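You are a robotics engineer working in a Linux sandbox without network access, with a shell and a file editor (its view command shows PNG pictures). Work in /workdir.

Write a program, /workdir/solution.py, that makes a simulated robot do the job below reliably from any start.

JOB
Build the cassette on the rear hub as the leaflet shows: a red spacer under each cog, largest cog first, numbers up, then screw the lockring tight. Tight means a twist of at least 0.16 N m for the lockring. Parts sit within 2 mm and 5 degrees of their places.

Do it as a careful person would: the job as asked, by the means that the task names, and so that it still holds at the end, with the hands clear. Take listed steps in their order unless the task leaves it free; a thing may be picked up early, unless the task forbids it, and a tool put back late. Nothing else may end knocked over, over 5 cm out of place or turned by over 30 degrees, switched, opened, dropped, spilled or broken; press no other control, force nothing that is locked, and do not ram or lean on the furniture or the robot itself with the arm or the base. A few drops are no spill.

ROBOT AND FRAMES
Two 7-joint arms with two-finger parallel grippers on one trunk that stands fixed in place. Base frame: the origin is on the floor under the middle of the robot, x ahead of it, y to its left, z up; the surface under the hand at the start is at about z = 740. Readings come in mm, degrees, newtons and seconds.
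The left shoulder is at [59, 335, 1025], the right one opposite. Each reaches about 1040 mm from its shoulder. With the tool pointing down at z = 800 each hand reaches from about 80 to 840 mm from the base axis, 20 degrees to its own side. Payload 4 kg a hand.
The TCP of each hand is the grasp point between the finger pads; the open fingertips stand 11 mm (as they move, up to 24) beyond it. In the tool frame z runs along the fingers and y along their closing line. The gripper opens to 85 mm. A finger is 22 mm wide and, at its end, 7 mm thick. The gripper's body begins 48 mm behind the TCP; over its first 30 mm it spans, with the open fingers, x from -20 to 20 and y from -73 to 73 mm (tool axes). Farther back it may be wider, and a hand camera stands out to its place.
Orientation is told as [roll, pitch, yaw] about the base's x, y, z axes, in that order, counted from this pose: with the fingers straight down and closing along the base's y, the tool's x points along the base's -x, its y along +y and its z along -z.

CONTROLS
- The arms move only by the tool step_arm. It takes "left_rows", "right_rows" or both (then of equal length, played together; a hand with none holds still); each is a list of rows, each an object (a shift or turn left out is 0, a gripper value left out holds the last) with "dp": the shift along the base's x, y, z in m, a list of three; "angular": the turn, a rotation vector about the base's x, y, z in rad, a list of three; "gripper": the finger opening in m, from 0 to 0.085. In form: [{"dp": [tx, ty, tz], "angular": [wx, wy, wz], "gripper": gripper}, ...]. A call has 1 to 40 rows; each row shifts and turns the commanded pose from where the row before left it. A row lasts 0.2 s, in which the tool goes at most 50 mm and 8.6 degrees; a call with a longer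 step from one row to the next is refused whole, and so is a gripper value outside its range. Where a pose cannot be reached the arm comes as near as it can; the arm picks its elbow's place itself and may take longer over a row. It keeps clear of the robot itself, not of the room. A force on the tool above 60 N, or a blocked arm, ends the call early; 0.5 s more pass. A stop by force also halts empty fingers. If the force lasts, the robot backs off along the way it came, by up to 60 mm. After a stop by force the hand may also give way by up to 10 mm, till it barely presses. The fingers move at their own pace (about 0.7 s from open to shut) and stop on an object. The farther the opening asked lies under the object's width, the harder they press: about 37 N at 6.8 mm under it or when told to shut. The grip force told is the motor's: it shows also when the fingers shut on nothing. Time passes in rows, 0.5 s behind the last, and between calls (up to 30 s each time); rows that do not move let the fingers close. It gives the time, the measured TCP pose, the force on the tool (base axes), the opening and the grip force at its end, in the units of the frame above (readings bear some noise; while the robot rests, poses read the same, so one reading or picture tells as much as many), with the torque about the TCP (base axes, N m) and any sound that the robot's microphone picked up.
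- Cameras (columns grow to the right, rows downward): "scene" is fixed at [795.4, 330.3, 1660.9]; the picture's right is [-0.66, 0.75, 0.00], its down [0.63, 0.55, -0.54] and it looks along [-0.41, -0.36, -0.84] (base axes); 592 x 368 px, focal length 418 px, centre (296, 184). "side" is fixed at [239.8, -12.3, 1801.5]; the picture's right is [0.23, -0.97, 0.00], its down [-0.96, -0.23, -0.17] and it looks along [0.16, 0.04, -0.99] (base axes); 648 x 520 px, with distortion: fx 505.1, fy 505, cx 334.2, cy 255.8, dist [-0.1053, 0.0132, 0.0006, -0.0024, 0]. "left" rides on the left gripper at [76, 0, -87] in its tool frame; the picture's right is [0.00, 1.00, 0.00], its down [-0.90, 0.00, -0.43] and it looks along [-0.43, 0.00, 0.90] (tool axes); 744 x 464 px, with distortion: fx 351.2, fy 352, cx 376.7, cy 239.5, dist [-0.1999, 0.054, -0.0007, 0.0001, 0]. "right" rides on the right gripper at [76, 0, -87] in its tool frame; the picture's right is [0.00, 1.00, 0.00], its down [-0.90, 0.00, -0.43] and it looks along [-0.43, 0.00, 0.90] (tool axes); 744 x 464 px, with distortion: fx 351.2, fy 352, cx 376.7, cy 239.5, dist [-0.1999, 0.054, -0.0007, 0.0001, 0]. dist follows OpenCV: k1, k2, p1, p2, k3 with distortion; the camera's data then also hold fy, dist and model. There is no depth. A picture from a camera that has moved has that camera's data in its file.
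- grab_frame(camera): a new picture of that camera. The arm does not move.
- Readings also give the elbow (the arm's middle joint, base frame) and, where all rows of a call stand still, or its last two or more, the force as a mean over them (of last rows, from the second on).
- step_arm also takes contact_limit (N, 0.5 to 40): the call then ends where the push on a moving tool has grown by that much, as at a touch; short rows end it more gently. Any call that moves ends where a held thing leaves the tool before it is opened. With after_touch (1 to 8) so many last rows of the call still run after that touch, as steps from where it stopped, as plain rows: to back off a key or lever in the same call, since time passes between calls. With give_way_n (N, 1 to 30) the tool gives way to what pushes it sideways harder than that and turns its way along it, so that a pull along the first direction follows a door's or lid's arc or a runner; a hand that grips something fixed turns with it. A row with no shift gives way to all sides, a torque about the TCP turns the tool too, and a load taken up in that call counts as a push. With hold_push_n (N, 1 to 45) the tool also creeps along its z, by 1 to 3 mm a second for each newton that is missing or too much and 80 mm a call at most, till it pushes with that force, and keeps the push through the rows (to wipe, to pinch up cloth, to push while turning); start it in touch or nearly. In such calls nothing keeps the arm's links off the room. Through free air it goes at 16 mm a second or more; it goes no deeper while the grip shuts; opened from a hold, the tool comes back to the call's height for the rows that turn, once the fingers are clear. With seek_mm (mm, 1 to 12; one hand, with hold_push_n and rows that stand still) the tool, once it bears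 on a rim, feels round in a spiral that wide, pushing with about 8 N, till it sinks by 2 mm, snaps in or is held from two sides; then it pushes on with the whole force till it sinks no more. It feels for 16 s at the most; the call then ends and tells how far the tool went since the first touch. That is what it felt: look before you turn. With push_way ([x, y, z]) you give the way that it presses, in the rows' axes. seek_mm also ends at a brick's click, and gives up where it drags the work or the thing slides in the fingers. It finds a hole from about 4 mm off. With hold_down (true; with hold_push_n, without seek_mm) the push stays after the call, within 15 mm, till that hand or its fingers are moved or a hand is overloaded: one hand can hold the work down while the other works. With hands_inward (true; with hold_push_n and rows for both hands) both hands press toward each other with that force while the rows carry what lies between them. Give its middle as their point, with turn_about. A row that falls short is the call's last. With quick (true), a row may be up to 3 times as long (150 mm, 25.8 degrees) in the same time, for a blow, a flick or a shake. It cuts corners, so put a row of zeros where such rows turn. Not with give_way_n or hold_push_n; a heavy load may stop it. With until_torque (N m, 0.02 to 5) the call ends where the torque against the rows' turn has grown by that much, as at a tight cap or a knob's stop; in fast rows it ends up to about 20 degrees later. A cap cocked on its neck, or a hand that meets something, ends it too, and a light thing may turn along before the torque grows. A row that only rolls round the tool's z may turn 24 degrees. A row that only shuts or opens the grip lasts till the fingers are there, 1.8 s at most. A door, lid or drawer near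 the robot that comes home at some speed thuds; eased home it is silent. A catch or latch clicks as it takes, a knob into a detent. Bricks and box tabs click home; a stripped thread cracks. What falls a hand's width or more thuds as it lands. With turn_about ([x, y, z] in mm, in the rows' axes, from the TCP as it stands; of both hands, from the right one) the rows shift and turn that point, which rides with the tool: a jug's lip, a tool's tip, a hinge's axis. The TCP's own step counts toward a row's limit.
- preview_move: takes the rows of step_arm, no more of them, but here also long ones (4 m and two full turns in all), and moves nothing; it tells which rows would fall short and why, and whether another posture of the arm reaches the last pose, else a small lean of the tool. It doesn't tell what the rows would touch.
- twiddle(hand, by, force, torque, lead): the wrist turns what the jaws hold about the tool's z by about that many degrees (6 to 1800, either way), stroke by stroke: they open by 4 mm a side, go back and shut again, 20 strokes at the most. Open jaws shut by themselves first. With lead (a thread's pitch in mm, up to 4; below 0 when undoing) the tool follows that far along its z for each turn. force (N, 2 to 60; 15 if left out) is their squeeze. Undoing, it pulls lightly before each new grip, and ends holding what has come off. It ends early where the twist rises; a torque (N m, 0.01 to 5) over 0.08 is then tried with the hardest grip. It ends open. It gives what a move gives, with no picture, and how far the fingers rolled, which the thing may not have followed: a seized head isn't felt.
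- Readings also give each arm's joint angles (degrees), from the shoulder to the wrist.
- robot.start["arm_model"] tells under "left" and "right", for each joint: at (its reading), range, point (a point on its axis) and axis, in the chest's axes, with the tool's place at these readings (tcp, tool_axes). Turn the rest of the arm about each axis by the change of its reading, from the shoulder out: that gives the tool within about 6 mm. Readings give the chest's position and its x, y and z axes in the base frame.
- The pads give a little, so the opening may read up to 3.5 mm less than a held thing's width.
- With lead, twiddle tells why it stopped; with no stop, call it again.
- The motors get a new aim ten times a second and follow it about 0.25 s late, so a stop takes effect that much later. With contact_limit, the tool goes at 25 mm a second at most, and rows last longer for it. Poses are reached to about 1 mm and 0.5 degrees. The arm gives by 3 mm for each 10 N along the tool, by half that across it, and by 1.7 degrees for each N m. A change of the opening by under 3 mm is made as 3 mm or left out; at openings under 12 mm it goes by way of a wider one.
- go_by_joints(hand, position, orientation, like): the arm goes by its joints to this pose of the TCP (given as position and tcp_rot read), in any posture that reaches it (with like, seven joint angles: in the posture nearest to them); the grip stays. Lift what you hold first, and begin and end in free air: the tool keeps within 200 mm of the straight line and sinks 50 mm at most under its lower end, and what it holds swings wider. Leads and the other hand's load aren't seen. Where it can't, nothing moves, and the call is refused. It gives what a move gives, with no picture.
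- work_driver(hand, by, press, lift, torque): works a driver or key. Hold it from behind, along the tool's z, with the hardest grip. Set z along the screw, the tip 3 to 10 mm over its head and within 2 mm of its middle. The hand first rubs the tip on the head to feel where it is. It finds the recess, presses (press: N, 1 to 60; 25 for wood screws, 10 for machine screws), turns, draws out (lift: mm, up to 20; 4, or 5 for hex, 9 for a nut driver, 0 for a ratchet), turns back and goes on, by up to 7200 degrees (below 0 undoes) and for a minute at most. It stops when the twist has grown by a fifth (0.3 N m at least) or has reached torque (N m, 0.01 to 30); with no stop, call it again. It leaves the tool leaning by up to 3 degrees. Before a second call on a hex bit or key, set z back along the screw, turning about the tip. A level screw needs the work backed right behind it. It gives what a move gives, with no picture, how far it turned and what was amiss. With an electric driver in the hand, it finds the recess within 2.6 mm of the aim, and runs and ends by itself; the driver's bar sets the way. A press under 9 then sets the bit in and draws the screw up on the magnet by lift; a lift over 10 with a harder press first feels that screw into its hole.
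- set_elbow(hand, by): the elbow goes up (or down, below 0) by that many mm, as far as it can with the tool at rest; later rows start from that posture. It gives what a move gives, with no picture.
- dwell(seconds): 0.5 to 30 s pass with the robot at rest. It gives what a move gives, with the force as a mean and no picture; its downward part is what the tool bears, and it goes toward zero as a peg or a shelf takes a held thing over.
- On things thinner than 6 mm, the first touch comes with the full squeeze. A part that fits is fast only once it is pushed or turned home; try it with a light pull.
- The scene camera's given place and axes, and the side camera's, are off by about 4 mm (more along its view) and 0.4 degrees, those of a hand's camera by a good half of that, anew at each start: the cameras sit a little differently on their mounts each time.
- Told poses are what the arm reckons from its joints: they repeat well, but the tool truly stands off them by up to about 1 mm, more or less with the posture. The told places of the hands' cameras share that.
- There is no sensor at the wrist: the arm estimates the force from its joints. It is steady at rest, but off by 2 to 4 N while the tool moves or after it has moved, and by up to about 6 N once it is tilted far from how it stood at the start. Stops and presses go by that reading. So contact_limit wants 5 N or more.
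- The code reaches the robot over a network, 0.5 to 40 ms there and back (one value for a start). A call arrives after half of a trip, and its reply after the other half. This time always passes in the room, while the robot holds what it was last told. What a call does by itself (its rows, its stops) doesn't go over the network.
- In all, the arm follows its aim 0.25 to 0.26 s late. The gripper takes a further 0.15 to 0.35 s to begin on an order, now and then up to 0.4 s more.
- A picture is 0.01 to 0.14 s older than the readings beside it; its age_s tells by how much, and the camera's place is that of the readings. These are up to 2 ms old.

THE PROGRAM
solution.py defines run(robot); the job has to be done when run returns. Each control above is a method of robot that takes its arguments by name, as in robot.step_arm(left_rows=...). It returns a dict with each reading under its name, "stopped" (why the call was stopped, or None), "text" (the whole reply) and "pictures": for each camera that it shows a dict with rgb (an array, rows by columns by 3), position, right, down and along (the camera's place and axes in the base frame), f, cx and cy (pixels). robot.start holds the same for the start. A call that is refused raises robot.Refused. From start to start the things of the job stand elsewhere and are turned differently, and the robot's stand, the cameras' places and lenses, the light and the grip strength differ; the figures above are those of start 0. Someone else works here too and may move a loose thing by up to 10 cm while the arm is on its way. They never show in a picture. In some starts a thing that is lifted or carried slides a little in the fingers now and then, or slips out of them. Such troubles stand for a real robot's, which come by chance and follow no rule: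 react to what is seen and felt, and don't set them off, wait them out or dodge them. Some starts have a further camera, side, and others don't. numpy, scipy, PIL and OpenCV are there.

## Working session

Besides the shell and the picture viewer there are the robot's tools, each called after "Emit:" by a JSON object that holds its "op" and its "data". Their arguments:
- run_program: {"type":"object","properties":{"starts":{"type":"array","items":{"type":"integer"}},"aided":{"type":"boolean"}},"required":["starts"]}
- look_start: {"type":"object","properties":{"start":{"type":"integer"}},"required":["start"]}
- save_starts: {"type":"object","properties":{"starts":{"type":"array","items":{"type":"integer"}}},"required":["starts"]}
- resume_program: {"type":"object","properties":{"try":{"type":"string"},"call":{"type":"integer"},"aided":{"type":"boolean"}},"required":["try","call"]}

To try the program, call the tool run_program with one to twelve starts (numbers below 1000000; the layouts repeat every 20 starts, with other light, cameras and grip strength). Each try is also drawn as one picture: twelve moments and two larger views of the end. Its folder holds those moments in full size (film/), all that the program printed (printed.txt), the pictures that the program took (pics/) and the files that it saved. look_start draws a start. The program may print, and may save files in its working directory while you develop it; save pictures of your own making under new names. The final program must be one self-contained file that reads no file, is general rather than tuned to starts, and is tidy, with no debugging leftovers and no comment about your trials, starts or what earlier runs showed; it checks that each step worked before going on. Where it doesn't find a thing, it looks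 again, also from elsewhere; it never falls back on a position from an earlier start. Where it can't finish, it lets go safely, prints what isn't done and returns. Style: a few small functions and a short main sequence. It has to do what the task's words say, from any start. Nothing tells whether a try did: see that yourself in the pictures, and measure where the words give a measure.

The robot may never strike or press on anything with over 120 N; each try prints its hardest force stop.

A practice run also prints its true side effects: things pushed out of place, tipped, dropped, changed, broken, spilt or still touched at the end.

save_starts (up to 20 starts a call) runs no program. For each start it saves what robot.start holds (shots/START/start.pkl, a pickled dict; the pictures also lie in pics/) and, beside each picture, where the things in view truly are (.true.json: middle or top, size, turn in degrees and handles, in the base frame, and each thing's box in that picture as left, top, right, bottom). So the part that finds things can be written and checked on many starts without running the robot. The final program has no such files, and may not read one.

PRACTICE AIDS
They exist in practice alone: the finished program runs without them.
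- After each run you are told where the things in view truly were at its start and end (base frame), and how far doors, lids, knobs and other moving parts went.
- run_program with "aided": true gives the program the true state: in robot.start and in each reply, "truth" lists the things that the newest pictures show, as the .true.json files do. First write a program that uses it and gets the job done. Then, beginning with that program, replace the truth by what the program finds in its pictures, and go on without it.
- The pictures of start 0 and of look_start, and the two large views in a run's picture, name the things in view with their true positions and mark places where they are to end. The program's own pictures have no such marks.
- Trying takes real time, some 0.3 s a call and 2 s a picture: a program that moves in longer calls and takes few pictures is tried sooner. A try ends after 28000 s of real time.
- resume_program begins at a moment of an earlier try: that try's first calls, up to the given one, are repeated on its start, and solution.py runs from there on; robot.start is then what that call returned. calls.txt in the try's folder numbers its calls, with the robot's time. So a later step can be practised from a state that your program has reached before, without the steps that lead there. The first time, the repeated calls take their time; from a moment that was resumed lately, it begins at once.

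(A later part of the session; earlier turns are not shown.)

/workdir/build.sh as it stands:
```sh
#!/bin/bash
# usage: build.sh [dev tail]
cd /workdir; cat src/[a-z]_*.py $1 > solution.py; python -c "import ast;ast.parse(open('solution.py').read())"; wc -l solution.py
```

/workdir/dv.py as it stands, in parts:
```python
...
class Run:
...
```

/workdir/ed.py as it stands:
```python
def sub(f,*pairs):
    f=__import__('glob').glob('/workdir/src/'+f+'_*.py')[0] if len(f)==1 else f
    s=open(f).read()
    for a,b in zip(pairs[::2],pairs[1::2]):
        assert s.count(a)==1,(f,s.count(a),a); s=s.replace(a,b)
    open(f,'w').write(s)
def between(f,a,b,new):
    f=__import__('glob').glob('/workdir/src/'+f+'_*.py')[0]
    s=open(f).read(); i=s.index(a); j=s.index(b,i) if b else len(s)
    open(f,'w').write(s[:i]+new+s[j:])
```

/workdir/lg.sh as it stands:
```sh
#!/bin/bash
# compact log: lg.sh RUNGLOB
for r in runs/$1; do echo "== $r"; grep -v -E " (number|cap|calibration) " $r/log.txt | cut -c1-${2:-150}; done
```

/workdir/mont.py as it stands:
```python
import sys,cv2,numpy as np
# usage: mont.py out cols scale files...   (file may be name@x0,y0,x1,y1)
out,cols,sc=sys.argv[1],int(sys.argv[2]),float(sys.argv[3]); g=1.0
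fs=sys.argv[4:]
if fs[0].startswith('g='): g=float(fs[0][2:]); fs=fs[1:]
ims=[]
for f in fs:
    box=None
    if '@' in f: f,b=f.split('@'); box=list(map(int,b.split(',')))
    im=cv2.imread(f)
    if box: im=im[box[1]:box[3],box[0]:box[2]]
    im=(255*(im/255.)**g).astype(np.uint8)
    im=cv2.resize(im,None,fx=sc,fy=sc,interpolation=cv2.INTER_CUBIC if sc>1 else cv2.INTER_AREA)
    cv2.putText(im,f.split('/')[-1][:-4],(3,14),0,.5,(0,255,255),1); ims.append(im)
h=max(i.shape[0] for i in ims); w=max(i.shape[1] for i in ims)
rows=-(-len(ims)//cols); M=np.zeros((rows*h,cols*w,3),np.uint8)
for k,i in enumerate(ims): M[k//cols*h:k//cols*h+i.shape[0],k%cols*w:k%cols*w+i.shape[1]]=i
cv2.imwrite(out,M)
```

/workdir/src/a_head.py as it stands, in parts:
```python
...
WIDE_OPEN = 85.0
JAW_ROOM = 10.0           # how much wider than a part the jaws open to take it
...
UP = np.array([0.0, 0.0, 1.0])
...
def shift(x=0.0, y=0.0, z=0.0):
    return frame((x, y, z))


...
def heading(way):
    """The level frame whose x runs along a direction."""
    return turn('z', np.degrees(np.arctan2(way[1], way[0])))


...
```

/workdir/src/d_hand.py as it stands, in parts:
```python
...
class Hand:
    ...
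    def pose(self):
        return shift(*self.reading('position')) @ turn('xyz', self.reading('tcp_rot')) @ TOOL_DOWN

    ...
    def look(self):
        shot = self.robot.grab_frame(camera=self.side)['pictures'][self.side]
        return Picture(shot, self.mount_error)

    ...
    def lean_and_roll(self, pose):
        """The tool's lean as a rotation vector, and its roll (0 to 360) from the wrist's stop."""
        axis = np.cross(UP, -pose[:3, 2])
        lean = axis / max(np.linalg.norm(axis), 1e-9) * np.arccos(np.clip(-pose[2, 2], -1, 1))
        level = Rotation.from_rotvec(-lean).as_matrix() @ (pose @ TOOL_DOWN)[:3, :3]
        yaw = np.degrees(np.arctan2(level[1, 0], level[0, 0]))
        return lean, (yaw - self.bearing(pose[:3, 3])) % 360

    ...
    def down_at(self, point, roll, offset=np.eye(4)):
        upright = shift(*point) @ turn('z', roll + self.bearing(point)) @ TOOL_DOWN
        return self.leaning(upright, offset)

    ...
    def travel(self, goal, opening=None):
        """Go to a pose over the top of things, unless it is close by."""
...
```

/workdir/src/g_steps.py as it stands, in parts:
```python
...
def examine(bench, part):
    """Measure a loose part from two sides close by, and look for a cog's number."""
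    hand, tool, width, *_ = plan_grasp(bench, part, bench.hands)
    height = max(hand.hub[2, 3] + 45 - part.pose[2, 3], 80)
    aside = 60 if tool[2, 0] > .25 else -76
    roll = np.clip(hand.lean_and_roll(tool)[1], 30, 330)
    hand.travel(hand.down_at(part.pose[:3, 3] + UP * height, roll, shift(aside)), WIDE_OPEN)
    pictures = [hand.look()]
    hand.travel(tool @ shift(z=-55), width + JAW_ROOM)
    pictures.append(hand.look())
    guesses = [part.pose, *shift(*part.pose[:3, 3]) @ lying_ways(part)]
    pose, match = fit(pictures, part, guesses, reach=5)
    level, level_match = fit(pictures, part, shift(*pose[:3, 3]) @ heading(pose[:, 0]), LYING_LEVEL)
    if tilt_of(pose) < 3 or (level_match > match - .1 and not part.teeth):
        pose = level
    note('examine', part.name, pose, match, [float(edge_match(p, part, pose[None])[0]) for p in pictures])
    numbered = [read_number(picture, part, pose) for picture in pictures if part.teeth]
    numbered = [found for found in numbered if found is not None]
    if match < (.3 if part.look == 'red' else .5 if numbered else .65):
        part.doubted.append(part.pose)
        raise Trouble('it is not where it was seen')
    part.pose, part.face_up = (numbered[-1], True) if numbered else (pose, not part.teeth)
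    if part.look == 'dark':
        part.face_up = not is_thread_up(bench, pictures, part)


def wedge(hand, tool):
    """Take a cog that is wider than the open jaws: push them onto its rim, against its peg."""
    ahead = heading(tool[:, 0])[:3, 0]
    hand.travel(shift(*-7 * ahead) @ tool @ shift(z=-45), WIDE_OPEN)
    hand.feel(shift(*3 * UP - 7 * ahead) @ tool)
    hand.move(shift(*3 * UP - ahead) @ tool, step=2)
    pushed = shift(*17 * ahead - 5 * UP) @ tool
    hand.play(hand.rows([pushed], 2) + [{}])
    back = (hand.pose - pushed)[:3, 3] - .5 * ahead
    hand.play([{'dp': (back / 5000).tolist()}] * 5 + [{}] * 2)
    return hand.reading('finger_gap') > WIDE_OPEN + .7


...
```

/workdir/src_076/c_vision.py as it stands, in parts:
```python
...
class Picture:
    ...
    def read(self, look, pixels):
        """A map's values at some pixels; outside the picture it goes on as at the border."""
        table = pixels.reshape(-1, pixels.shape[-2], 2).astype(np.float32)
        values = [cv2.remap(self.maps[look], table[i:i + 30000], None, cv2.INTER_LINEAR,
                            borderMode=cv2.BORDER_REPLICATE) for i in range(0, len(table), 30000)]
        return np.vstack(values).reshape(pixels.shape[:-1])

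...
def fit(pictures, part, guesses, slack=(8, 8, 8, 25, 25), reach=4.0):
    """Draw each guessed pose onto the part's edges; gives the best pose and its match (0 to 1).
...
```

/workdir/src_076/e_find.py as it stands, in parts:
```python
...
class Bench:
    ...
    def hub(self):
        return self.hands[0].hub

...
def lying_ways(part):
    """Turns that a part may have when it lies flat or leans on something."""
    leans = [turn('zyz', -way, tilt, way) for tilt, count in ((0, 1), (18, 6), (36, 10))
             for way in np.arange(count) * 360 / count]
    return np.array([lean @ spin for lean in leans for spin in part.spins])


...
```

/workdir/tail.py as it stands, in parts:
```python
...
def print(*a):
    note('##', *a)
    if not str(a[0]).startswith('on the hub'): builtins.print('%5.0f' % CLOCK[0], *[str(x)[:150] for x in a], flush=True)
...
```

```bash
cd /workdir && awk '$1>=169 && $1<=183' runs/079_start313/joints.txt | cut -c1-110; echo; ./lg.sh 078_start313 190 | grep -A3 "examine 21T"; awk '$1>=194 && $1<=206' runs/078_start313/joints.txt | cut -c1-110; grep -h -A2 "examine 21T" runs/07[456]_*/log.txt | grep -E "examine|picked" | awk '{print $3,$6,$7,$8,$9,$10,$11,$12,$13}' | cut -c1-120 | head -80
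```

```text
  169 step_ l [672, 116, 819] J [15, 58, 2, 55, -13, 67, 93] E [405, 240, 1248] r [495, -481, 1054] J [-21, 21
  171 step_ l [679, 120, 810] J [15, 59, 2, 54, -13, 67, 94] E [411, 242, 1239] r [495, -481, 1054] J [-21, 21
  174 step_ l [676, 112, 770] J [15, 62, 1, 56, -13, 62, 94] E [420, 238, 1222] r [495, -481, 1054] J [-21, 21
  175 step_ l [676, 108, 769] J [16, 62, 2, 56, -13, 62, 93] E [419, 235, 1222] r [495, -481, 1054] J [-21, 21
  178 step_ l [672, 88, 759] J [17, 63, 1, 56, -13, 61, 92] E [419, 223, 1216] r [495, -481, 1054] J [-21, 21,
  180 step_ l [672, 87, 758] J [17, 63, 1, 56, -13, 61, 92] E [420, 223, 1214] r [495, -481, 1054] J [-21, 21,
  181 step_ l [671, 87, 758] J [17, 63, 1, 56, -13, 61, 92] E [420, 223, 1214] r [495, -481, 1054] J [-21, 21,
  183 step_ l [678, 118, 941] J [15, 53, 2, 43, -12, 84, 91] E [387, 249, 1278] r [495, -481, 1054] J [-21, 21

  193 p26 examine 21T cog [670.4, 86.2, 762.1]/[-0.0, 0.0, 0.1] 1.0 [1.0, 0.9951446056365967] TRUE twenty-on [670.0, 86.0, 761.0] -90.0 0
  193 p26 plan left [675.0, 106.1, 763.7]/[0.0, 10.0, 77.3] width 88.91 firm True cost 5.63
  203 p26 picked [674.8, 106.0, 763.9]/[-0.1, 10.1, 77.2] 86.8 [-3.3, 2.5, 0.1]
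  213 p27 load [0.5, -0.6, 0.5]/[-0.1, 0.1, 1.8] 0.92
  194 step_ l [678, 121, 808] J [15, 59, 3, 55, -14, 67, 95] E [410, 240, 1240] r [496, -481, 1055] J [-22, 21
  197 step_ l [676, 113, 767] J [16, 62, 3, 56, -14, 62, 95] E [420, 234, 1220] r [496, -481, 1055] J [-22, 21
  199 step_ l [676, 109, 766] J [16, 62, 3, 56, -14, 62, 95] E [420, 232, 1219] r [496, -481, 1055] J [-22, 21
  202 step_ l [675, 106, 764] J [17, 63, 5, 56, -15, 62, 94] E [418, 224, 1218] r [496, -480, 1055] J [-22, 21
  203 step_ l [675, 106, 764] J [17, 62, 4, 56, -16, 62, 95] E [419, 228, 1219] r [496, -481, 1055] J [-22, 21
  205 step_ l [676, 105, 772] J [17, 62, 4, 56, -15, 63, 95] E [417, 228, 1223] r [496, -481, 1055] J [-22, 21
examine [570.4, 186.7, 762.1]/[-0.0, -0.0, -0.0] 1.0 [1.0, 0.9921503663063049]
examine [619.6, 236.4, 762.9]/[0.0, 0.0, 0.2] 1.0 [1.0, 0.9935261607170105]
examine [670.2, 236.3, 762.8]/[-0.0, 0.0, 0.2] 0.98 [0.9947002530097961, 0.9617363810539246]
examine [520.7, 136.3, 761.1]/[-0.0, -0.0, -0.3] 0.93 [0.9666640758514404, 0.8811947107315063]
examine [471.0, 135.5, 762.5]/[-0.0, 0.0, 0.1] 1.0 [1.0, 0.9936959743499756]
examine [620.3, 236.7, 761.5]/[-0.0, -0.0, -0.0] 1.0 [1.0, 1.0]
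examine [469.8, 234.8, 763.1]/[-0.0, 0.0, -0.4] 0.99 [1.0, 0.9754580855369568]
examine [569.5, 286.4, 762.8]/[0.0, 0.0, -0.0] 1.0 [1.0, 1.0]
examine [520.2, 235.5, 762.3]/[0.0, 0.0, 0.0] 0.98 [0.9857516884803772, 0.9671708345413208]
examine [570.4, 187.3, 762.9]/[0.0, -0.0, 0.2] 0.99 [1.0, 0.9804789423942566]
examine [669.8, 136.0, 762.5]/[-0.0, 0.0, 0.2] 1.0 [1.0, 0.9993369579315186]
examine [469.7, 85.0, 762.8]/[-0.0, 0.0, 0.2] 1.0 [1.0, 0.996436357498169]
examine [670.8, 86.9, 762.1]/[0.0, 0.0, 0.1] 1.0 [1.0, 0.9944733381271362]
examine [470.0, 136.0, 762.1]/[0.0, -0.0, 0.1] 1.0 [1.0, 1.0]
examine [619.7, 236.6, 763.4]/[-0.0, 0.0, -0.1] 1.0 [1.0, 0.9905185699462891]
examine [469.7, 236.1, 764.0]/[-0.0, 0.0, -0.1] 1.0 [1.0, 0.9851728081703186]
examine [570.1, 285.9, 761.7]/[-0.0, 0.0, -0.1] 1.0 [1.0, 0.9886618852615356]
examine [519.2, 235.8, 763.3]/[-0.0, 0.0, 0.1] 1.0 [1.0, 0.999149739742279]
examine [569.9, 186.2, 761.6]/[-0.0, 0.0, -0.1] 1.0 [1.0, 1.0]
examine [669.1, 135.4, 761.8]/[-0.0, 0.0, 0.0] 1.0 [1.0, 0.9913844466209412]
examine [470.0, 85.4, 761.9]/[0.0, -0.0, 0.1] 1.0 [1.0, 1.0]
examine [471.0, 136.4, 761.5]/[-0.0, -0.0, 0.1] 1.0 [1.0, 1.0]
examine [669.5, 85.5, 761.7]/[-0.0, 0.0, 0.1] 0.99 [0.9895569086074829, 0.974648654460907]
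examine [520.4, 186.4, 762.0]/[-0.0, -0.0, -0.2] 0.99 [0.9934617280960083, 0.9824751615524292]
```

View /workdir/runs/079_start305/film.png

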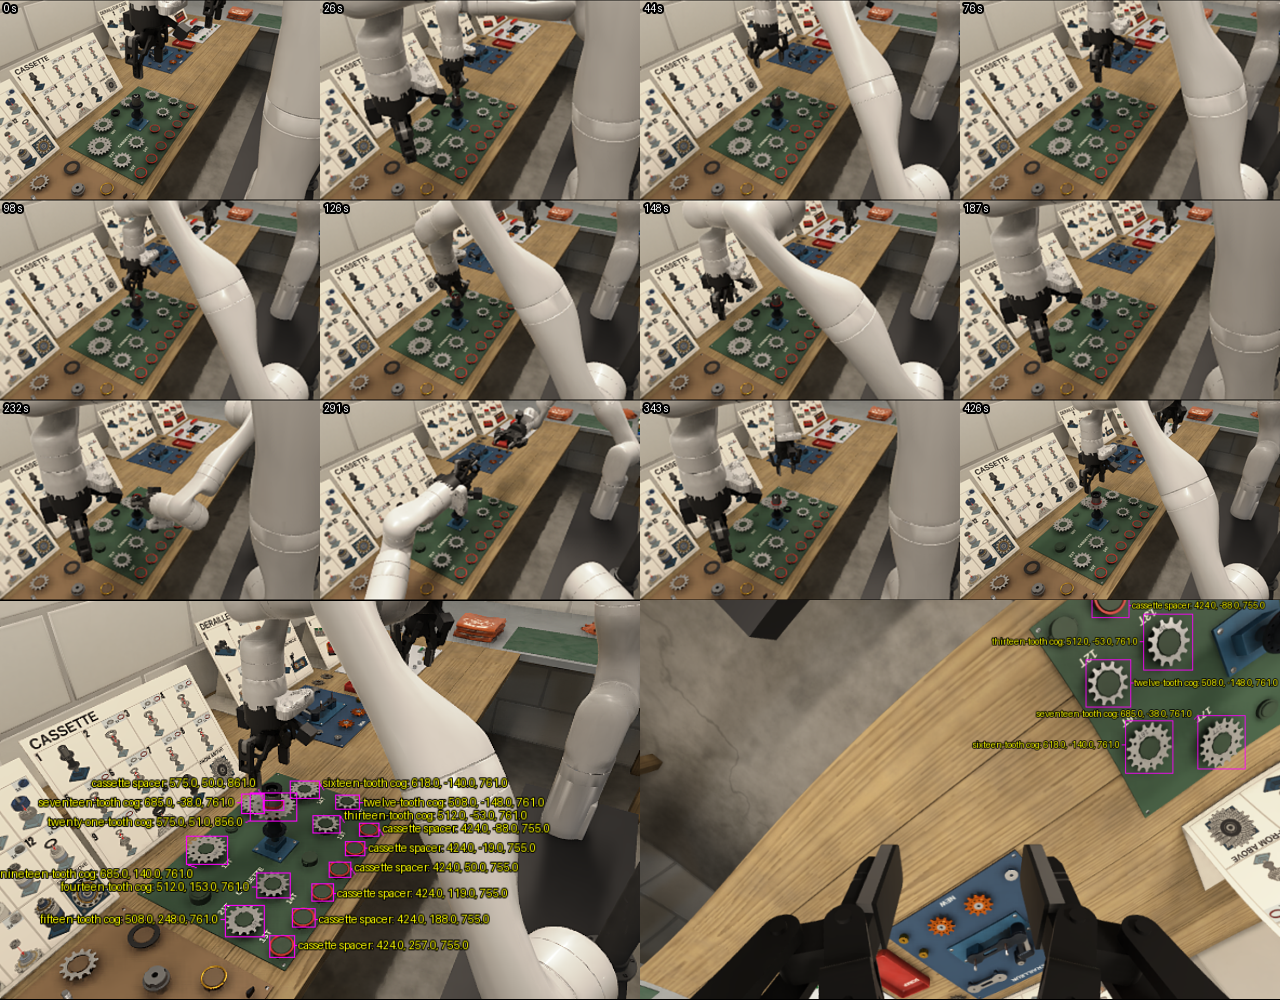

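```bash
cd /workdir && python - <<'E'
import glob,re,json,numpy as np
low=[];z=[]
for f in sorted(glob.glob('runs/0[67]*_start*/log.txt')):
    L=open(f).read().split('\n')
    for i,l in enumerate(L):
        m=re.search(r'examine (.*?) (\[.*?\])/(\[.*?\]) ([\d.]+) (\[.*?\])',l)
        if not m: continue
        v=json.loads(m[5]); p=json.loads(m[2])
        if m[1]=='lockring' and min(v)<.7: low.append((f[5:19],np.round(v,2).tolist(),p))
        if m[1]=='21T cog' and 759<p[2]<767 and abs(json.loads(m[3])[0])<1:
            pk=[x for x in L[i:i+6] if 'picked' in x]
            if pk: z.append((round(p[2]-761.9,1),re.search(r'\]/\[(.*?)\] ([\d.]+)',pk[0]).groups()))
for x in low: print(x)
zz=np.array([a for a,_ in z]); print(len(zz),zz.mean(),zz.std())
for a in sorted(z)[:8]+sorted(z)[-14:]: print(a)
E
```

```text
('072_start308/l', [0.55, 0.61], [592.5, 49.3, 759.1])
('072_start308/l', [0.1, 0.08], [763.0, 80.1, 753.6])
('072_start308/l', [0.56, 0.61], [592.4, 49.3, 759.7])
('077_start310/l', [0.81, 0.45], [696.9, -44.4, 748.7])
('077_start310/l', [0.85, 0.5], [698.1, -50.2, 748.5])
('077_start310/l', [0.77, 0.56], [706.9, -58.2, 748.7])
('077_start310/l', [0.76, 0.56], [706.5, -58.2, 749.1])
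('077_start310/l', [0.76, 0.53], [706.8, -58.1, 749.0])
('077_start310/l', [0.75, 0.55], [706.5, -58.3, 749.0])
('077_start310/l', [0.77, 0.45], [707.0, -58.1, 749.1])
('077_start310/l', [0.76, 0.51], [706.9, -58.1, 748.6])
('077_start310/l', [0.75, 0.56], [706.9, -58.3, 749.1])
('077_start310/l', [0.77, 0.51], [706.7, -58.2, 749.2])
('079_start303/l', [0.18, 0.73], [493.9, 25.3, 757.8])
('079_start308/l', [0.77, 0.65], [465.2, -48.0, 749.6])
('079_start313/l', [0.82, 0.42], [576.9, -46.1, 752.1])
('079_start313/l', [0.49, 0.62], [474.0, -238.4, 758.1])
103 0.5922330097087378 0.9478324091333674
(-2.8, ('-13.7, -5.1, -109.5', '20.0'))
(-2.5, ('-9.8, 10.1, -43.0', '20.8'))
(-2.3, ('14.5, 0.5, 87.4', '20.8'))
(-1.4, ('2.5, -14.7, 170.4', '20.4'))
(-0.8, ('-0.2, -0.2, 17.1', '86.9'))
(-0.7, ('-0.3, 0.0, 8.7', '86.4'))
(-0.7, ('11.7, 9.8, 51.0', '20.8'))
(-0.4, ('-0.0, -0.1, 17.0', '87.0'))
(1.5, ('0.1, -0.1, 25.9', '87.0'))
(1.6, ('0.1, 0.0, 8.9', '86.8'))
(1.6, ('0.2, -0.1, 60.3', '86.4'))
(1.6, ('0.2, 0.1, 26.1', '86.7'))
(1.7, ('0.0, 0.2, 17.1', '86.4'))
(1.8, ('-0.5, -0.2, 25.7', '86.8'))
(1.8, ('0.0, 0.2, 25.6', '86.8'))
(1.9, ('0.3, 0.1, 25.8', '86.8'))
(2.1, ('-0.1, -0.1, 25.5', '86.8'))
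(2.4, ('-0.1, 10.1, 77.2', '85.1'))
(2.4, ('0.0, 0.0, 17.2', '86.8'))
(2.5, ('-0.1, -0.0, 25.8', '86.4'))
(2.6, ('0.0, 0.2, 17.1', '86.5'))
(2.7, ('-0.0, -0.1, 26.1', '86.8'))
```

```bash
cd /workdir && python - <<'E'
exec(open('dv.py').read())
R=Run('079_start303'); a=[R.files[38],R.files[39]]
R=Run('079_start313'); a+=[R.files[24],R.files[30]]
import os; os.system('python mont.py v/a.png 2 0.8 g=0.7 '+' '.join(a))
E
./lg.sh 079_start308 170 | sed -n '/FLIPPED/,$p'; ./lg.sh 079_start313 170 | sed -n '/FLIPPED/,$p'; ./lg.sh 079_start302 170 | sed -n '/FLIPPED/,$p'
```

```text
  335 p41 ## FLIPPED
  340 p42 found lockring [464.7, -48.4, 754.8]/[0.6, -1.6, -0.1] 0.76
  342 p42 plan right [464.3, -48.5, 768.6]/[0.6, 1.6, -140.1] width 39.7 firm True cost 5.85
  348 p44 examine lockring [468.7, -50.5, 750.2]/[-0.0, -0.0, 0.3] 0.84 [0.8724993467330933, 0.7868382930755615] TRUE thirteen- [412.0, -53.0, 761.0] -90.0 0
  348 p44 thread -4.62 0.83 0.91
  348 p44 plan right [468.7, -50.5, 766.6]/[0.0, 0.0, -139.7] width 39.7 firm True cost 6.06
  355 p44 picked [470.2, -49.9, 766.3]/[0.0, 0.1, -139.7] 40.0 [-0.6, 0.0, 2.4]
  358 p44 ## it slipped out of the fingers
  366 p45 found lockring [461.8, -46.6, 753.0]/[-0.4, -2.3, -0.8] 0.77
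  369 p45 plan right [458.8, -48.4, 769.4]/[1.9, 11.5, -140.4] width 39.7 firm True cost 11.46
  373 p47 examine lockring [465.0, -47.8, 752.4]/[0.0, -0.0, 0.0] 0.86 [0.8997039794921875, 0.7860639691352844] TRUE thirteen- [412.0, -53.0, 761.0] -90.0 0
  373 p47 thread -2.45 0.84 0.88
  373 p47 plan right [467.2, -49.7, 768.2]/[0.0, 10.0, -40.0] width 39.7 firm True cost 8.89
  384 p47 picked [467.1, -49.5, 772.2]/[-0.2, 9.8, -40.0] 50.4 [0.1, -1.2, 0.8]
  385 p47 ## the grasp missed
  399 p49 found lockring [463.4, -48.4, 754.0]/[3.3, 1.3, -0.5] 0.78
  399 p49 plan right [463.7, -49.2, 768.7]/[-3.4, 1.1, -140.6] width 39.7 firm True cost 7.57
  407 p51 examine lockring [465.2, -48.0, 749.6]/[0.0, -0.0, 0.0] 0.71 [0.774458646774292, 0.650718629360199] TRUE thirteen- [421.0, -61.0, 759.0] -84.0 26
  407 p51 thread -5.2 0.71 0.8
  407 p51 plan right [463.0, -49.9, 768.2]/[0.0, 10.0, -140.0] width 39.7 firm True cost 11.27
  415 p51 picked [464.1, -49.3, 767.9]/[-0.0, 10.1, -140.0] 39.6 [-0.4, -1.1, 2.7]
  416 p51 ## it slipped out of the fingers
 1021 p115 ## FLIPPED
 1023 p116 found lockring [621.8, 11.9, 749.8]/[1.6, -1.4, 0.7] 0.87
 1026 p116 plan right [621.5, 11.5, 767.2]/[-0.4, 2.1, -139.3] width 39.7 firm True cost 6.01
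 1032 p118 examine lockring [624.5, 10.0, 749.3]/[-0.0, 0.0, 0.7] 0.81 [0.8429968357086182, 0.761066734790802] TRUE fourteen- [562.0, 3.0, 761.0] -90.0 0
 1032 p118 thread -5.49 0.8 0.87
 1032 p118 plan right [624.5, 10.0, 766.6]/[0.0, -0.0, -139.3] width 39.7 firm True cost 5.31
 1040 p118 picked [624.7, 10.2, 766.2]/[0.0, 0.1, -139.2] 39.5 [2.0, -0.3, 4.6]
 1044 p119 load [-0.5, -1.8, -2.6]/[-1.9, 4.5, 0.2] 0.66
 1044 p119 meeting [470.0, 0.0, 1060.0]/[90.0, 0.0, -177.6] [472.0, 37.6, 1057.6]/[-42.2, -74.7, 129.0] [470.8, 22.7, 1060.9]/[-91.9, 39.8, -3.6]
 1048 p119 ## it slipped out of the fingers
 1054 p120 found lockring [577.3, -45.6, 750.9]/[1.4, 7.9, 2.5] 0.81
 1057 p120 plan right [576.1, -40.6, 772.0]/[-6.4, -14.7, -55.7] width 39.7 firm True cost 18.27
 1063 p122 examine lockring [576.9, -46.1, 752.1]/[-0.0, 0.0, 0.2] 0.65 [0.8176796436309814, 0.42352092266082764] TRUE fourteen- [572.0, -7.0, 760.0] -82.0 30
 1063 p122 ## it is not where it was seen
 1110 p129 found lockring [483.7, -228.5, 762.9]/[-3.6, 5.7, -2.6] 0.52
 1117 p129 plan right [485.1, -227.7, 776.7]/[-5.3, 4.1, -22.6] width 39.7 firm True cost 3.63
 1122 p131 examine lockring [474.0, -238.4, 758.1]/[0.0, 0.0, -0.1] 0.57 [0.4896481931209564, 0.6249911189079285] TRUE cassette  [474.0, -238.0, 755.0] -90.0 0
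 1122 p131 ## it is not where it was seen
  349 p41 ## FLIPPED
  351 p42 found lockring [635.0, 147.5, 750.7]/[1.7, -0.5, 0.4] 0.83
  351 p42 plan left [637.1, 149.0, 768.1]/[0.9, 8.5, 40.6] width 39.7 firm True cost 8.2
  356 p44 examine lockring [636.2, 147.9, 749.3]/[-0.0, -0.0, -0.4] 0.83 [0.8807491660118103, 0.7684370875358582] TRUE fourteen- [562.0, 153.0, 761.0] -90.0 0
  356 p44 thread -5.12 0.82 0.9
  356 p44 plan left [636.2, 147.9, 766.2]/[0.0, -0.0, -100.4] width 39.7 firm True cost 7.94
  372 p44 picked [637.0, 147.8, 766.2]/[-0.0, -0.2, -100.4] 39.6 [-1.5, 1.7, 2.3]
  376 p45 load [3.4, 6.1, 10.3]/[-2.7, 6.4, -0.2] 0.51
  376 p45 meeting [470.0, 0.0, 1060.0]/[-90.0, 0.0, 178.2] [464.3, -24.6, 1060.3]/[121.0, -78.6, 151.2] [463.8, -10.8, 1058.9]/[59.9, -78.3, 31.3]
  399 p45 taken [466.6, -25.1, 1060.8]/[119.2, -78.3, 152.6] [469.9, 0.4, 1060.5]/[-89.7, -0.2, 178.4] 39.6 [4.3, -0.4, 3.7]
  416 p46 load [0.2, -2.1, 10.4]/[-2.6, -5.0, -2.4] 0.94
  422 p47 load [-2.0, -1.2, -0.8]/[-0.7, 0.7, 0.9] 0.8
  429 p47 aim [0.3, -0.6, 4.8]/[-0.0, 0.4, -0.2]
  430 p47 down 2.61 [-0.6, -0.2, 1.4]/[0.1, 0.1, 0.2]
  443 p48 seated [0.1, -0.0, 0.1]/[0.2, 0.4, 0.0] 0.66
  443 p48 ## seated True
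```

View /workdir/v/a.png

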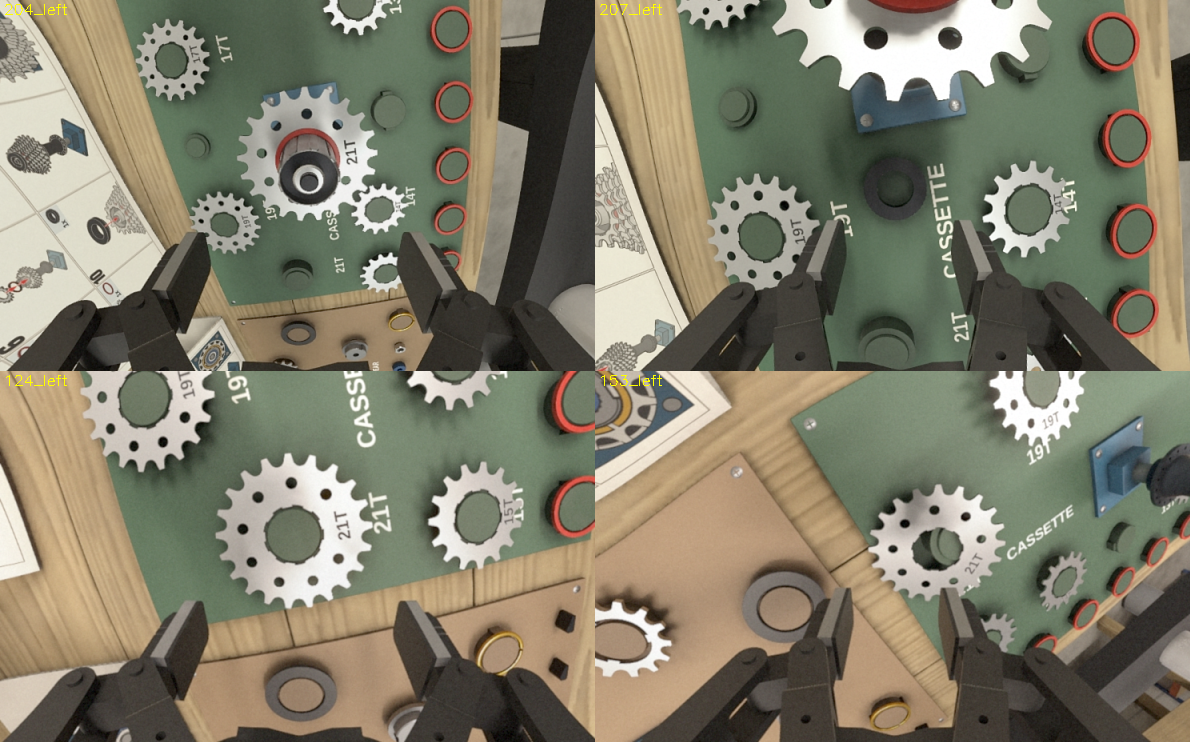

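```bash
cd /workdir && cat > e.py <<'E'
from ed import *
sub('g','''    height = max(hand.hub[2, 3] + 45 - part.pose[2, 3], 80)
    aside = 60 if tool[2, 0] > .25 else -76
    roll = np.clip(hand.lean_and_roll(tool)[1], 30, 330)
    hand.travel(hand.down_at(part.pose[:3, 3] + UP * height, roll, shift(aside)), WIDE_OPEN)
    pictures = [hand.look()]
    hand.travel(tool @ shift(z=-55), width + JAW_ROOM)
    pictures.append(hand.look())
    guesses = [part.pose, *shift(*part.pose[:3, 3]) @ lying_ways(part)]
''','''    guesses = [part.pose, *shift(*part.pose[:3, 3]) @ lying_ways(part)]
    over = part.pose[:3, 3] + UP * max(hand.hub[2, 3] + 45 - part.pose[2, 3], 80)
    aside = shift(60 if tool[2, 0] > .25 else -76)
    roll = np.clip(hand.lean_and_roll(tool)[1], 30, 330)
    for side in (roll, roll + np.copysign(100, 180 - roll)):      # the hub may hide it from one
        hand.travel(hand.down_at(over, side, aside), WIDE_OPEN)
        pictures = [hand.look()]
        if fit(pictures, part, guesses, reach=5)[1] > .6:
            break
    hand.travel(tool @ shift(z=-55), width + JAW_ROOM)
    pictures.append(hand.look())
''','''    ahead = heading(tool[:, 0])[:3, 0]
    hand.travel(shift(*-7 * ahead)''','''    ahead = heading(tool[:, 0])[:3, 0]
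    tool = shift(z=-.5 - 10 * max(tool[2, 0], 0)) @ tool      # leaning pads are higher in front
    hand.travel(shift(*-7 * ahead)''')
E
python e.py; cat final.sh; ./build.sh dev.py
```

```text
#!/bin/bash
# the program without its notes
cd /workdir; cat src/[a-z]_*.py | grep -v -E '^\s*note\(' > ${1:-solution.py}
python -c "import ast;ast.parse(open('${1:-solution.py}').read())"; wc -l ${1:-solution.py}; grep -n 'note\b' ${1:-solution.py}
1299 solution.py
```

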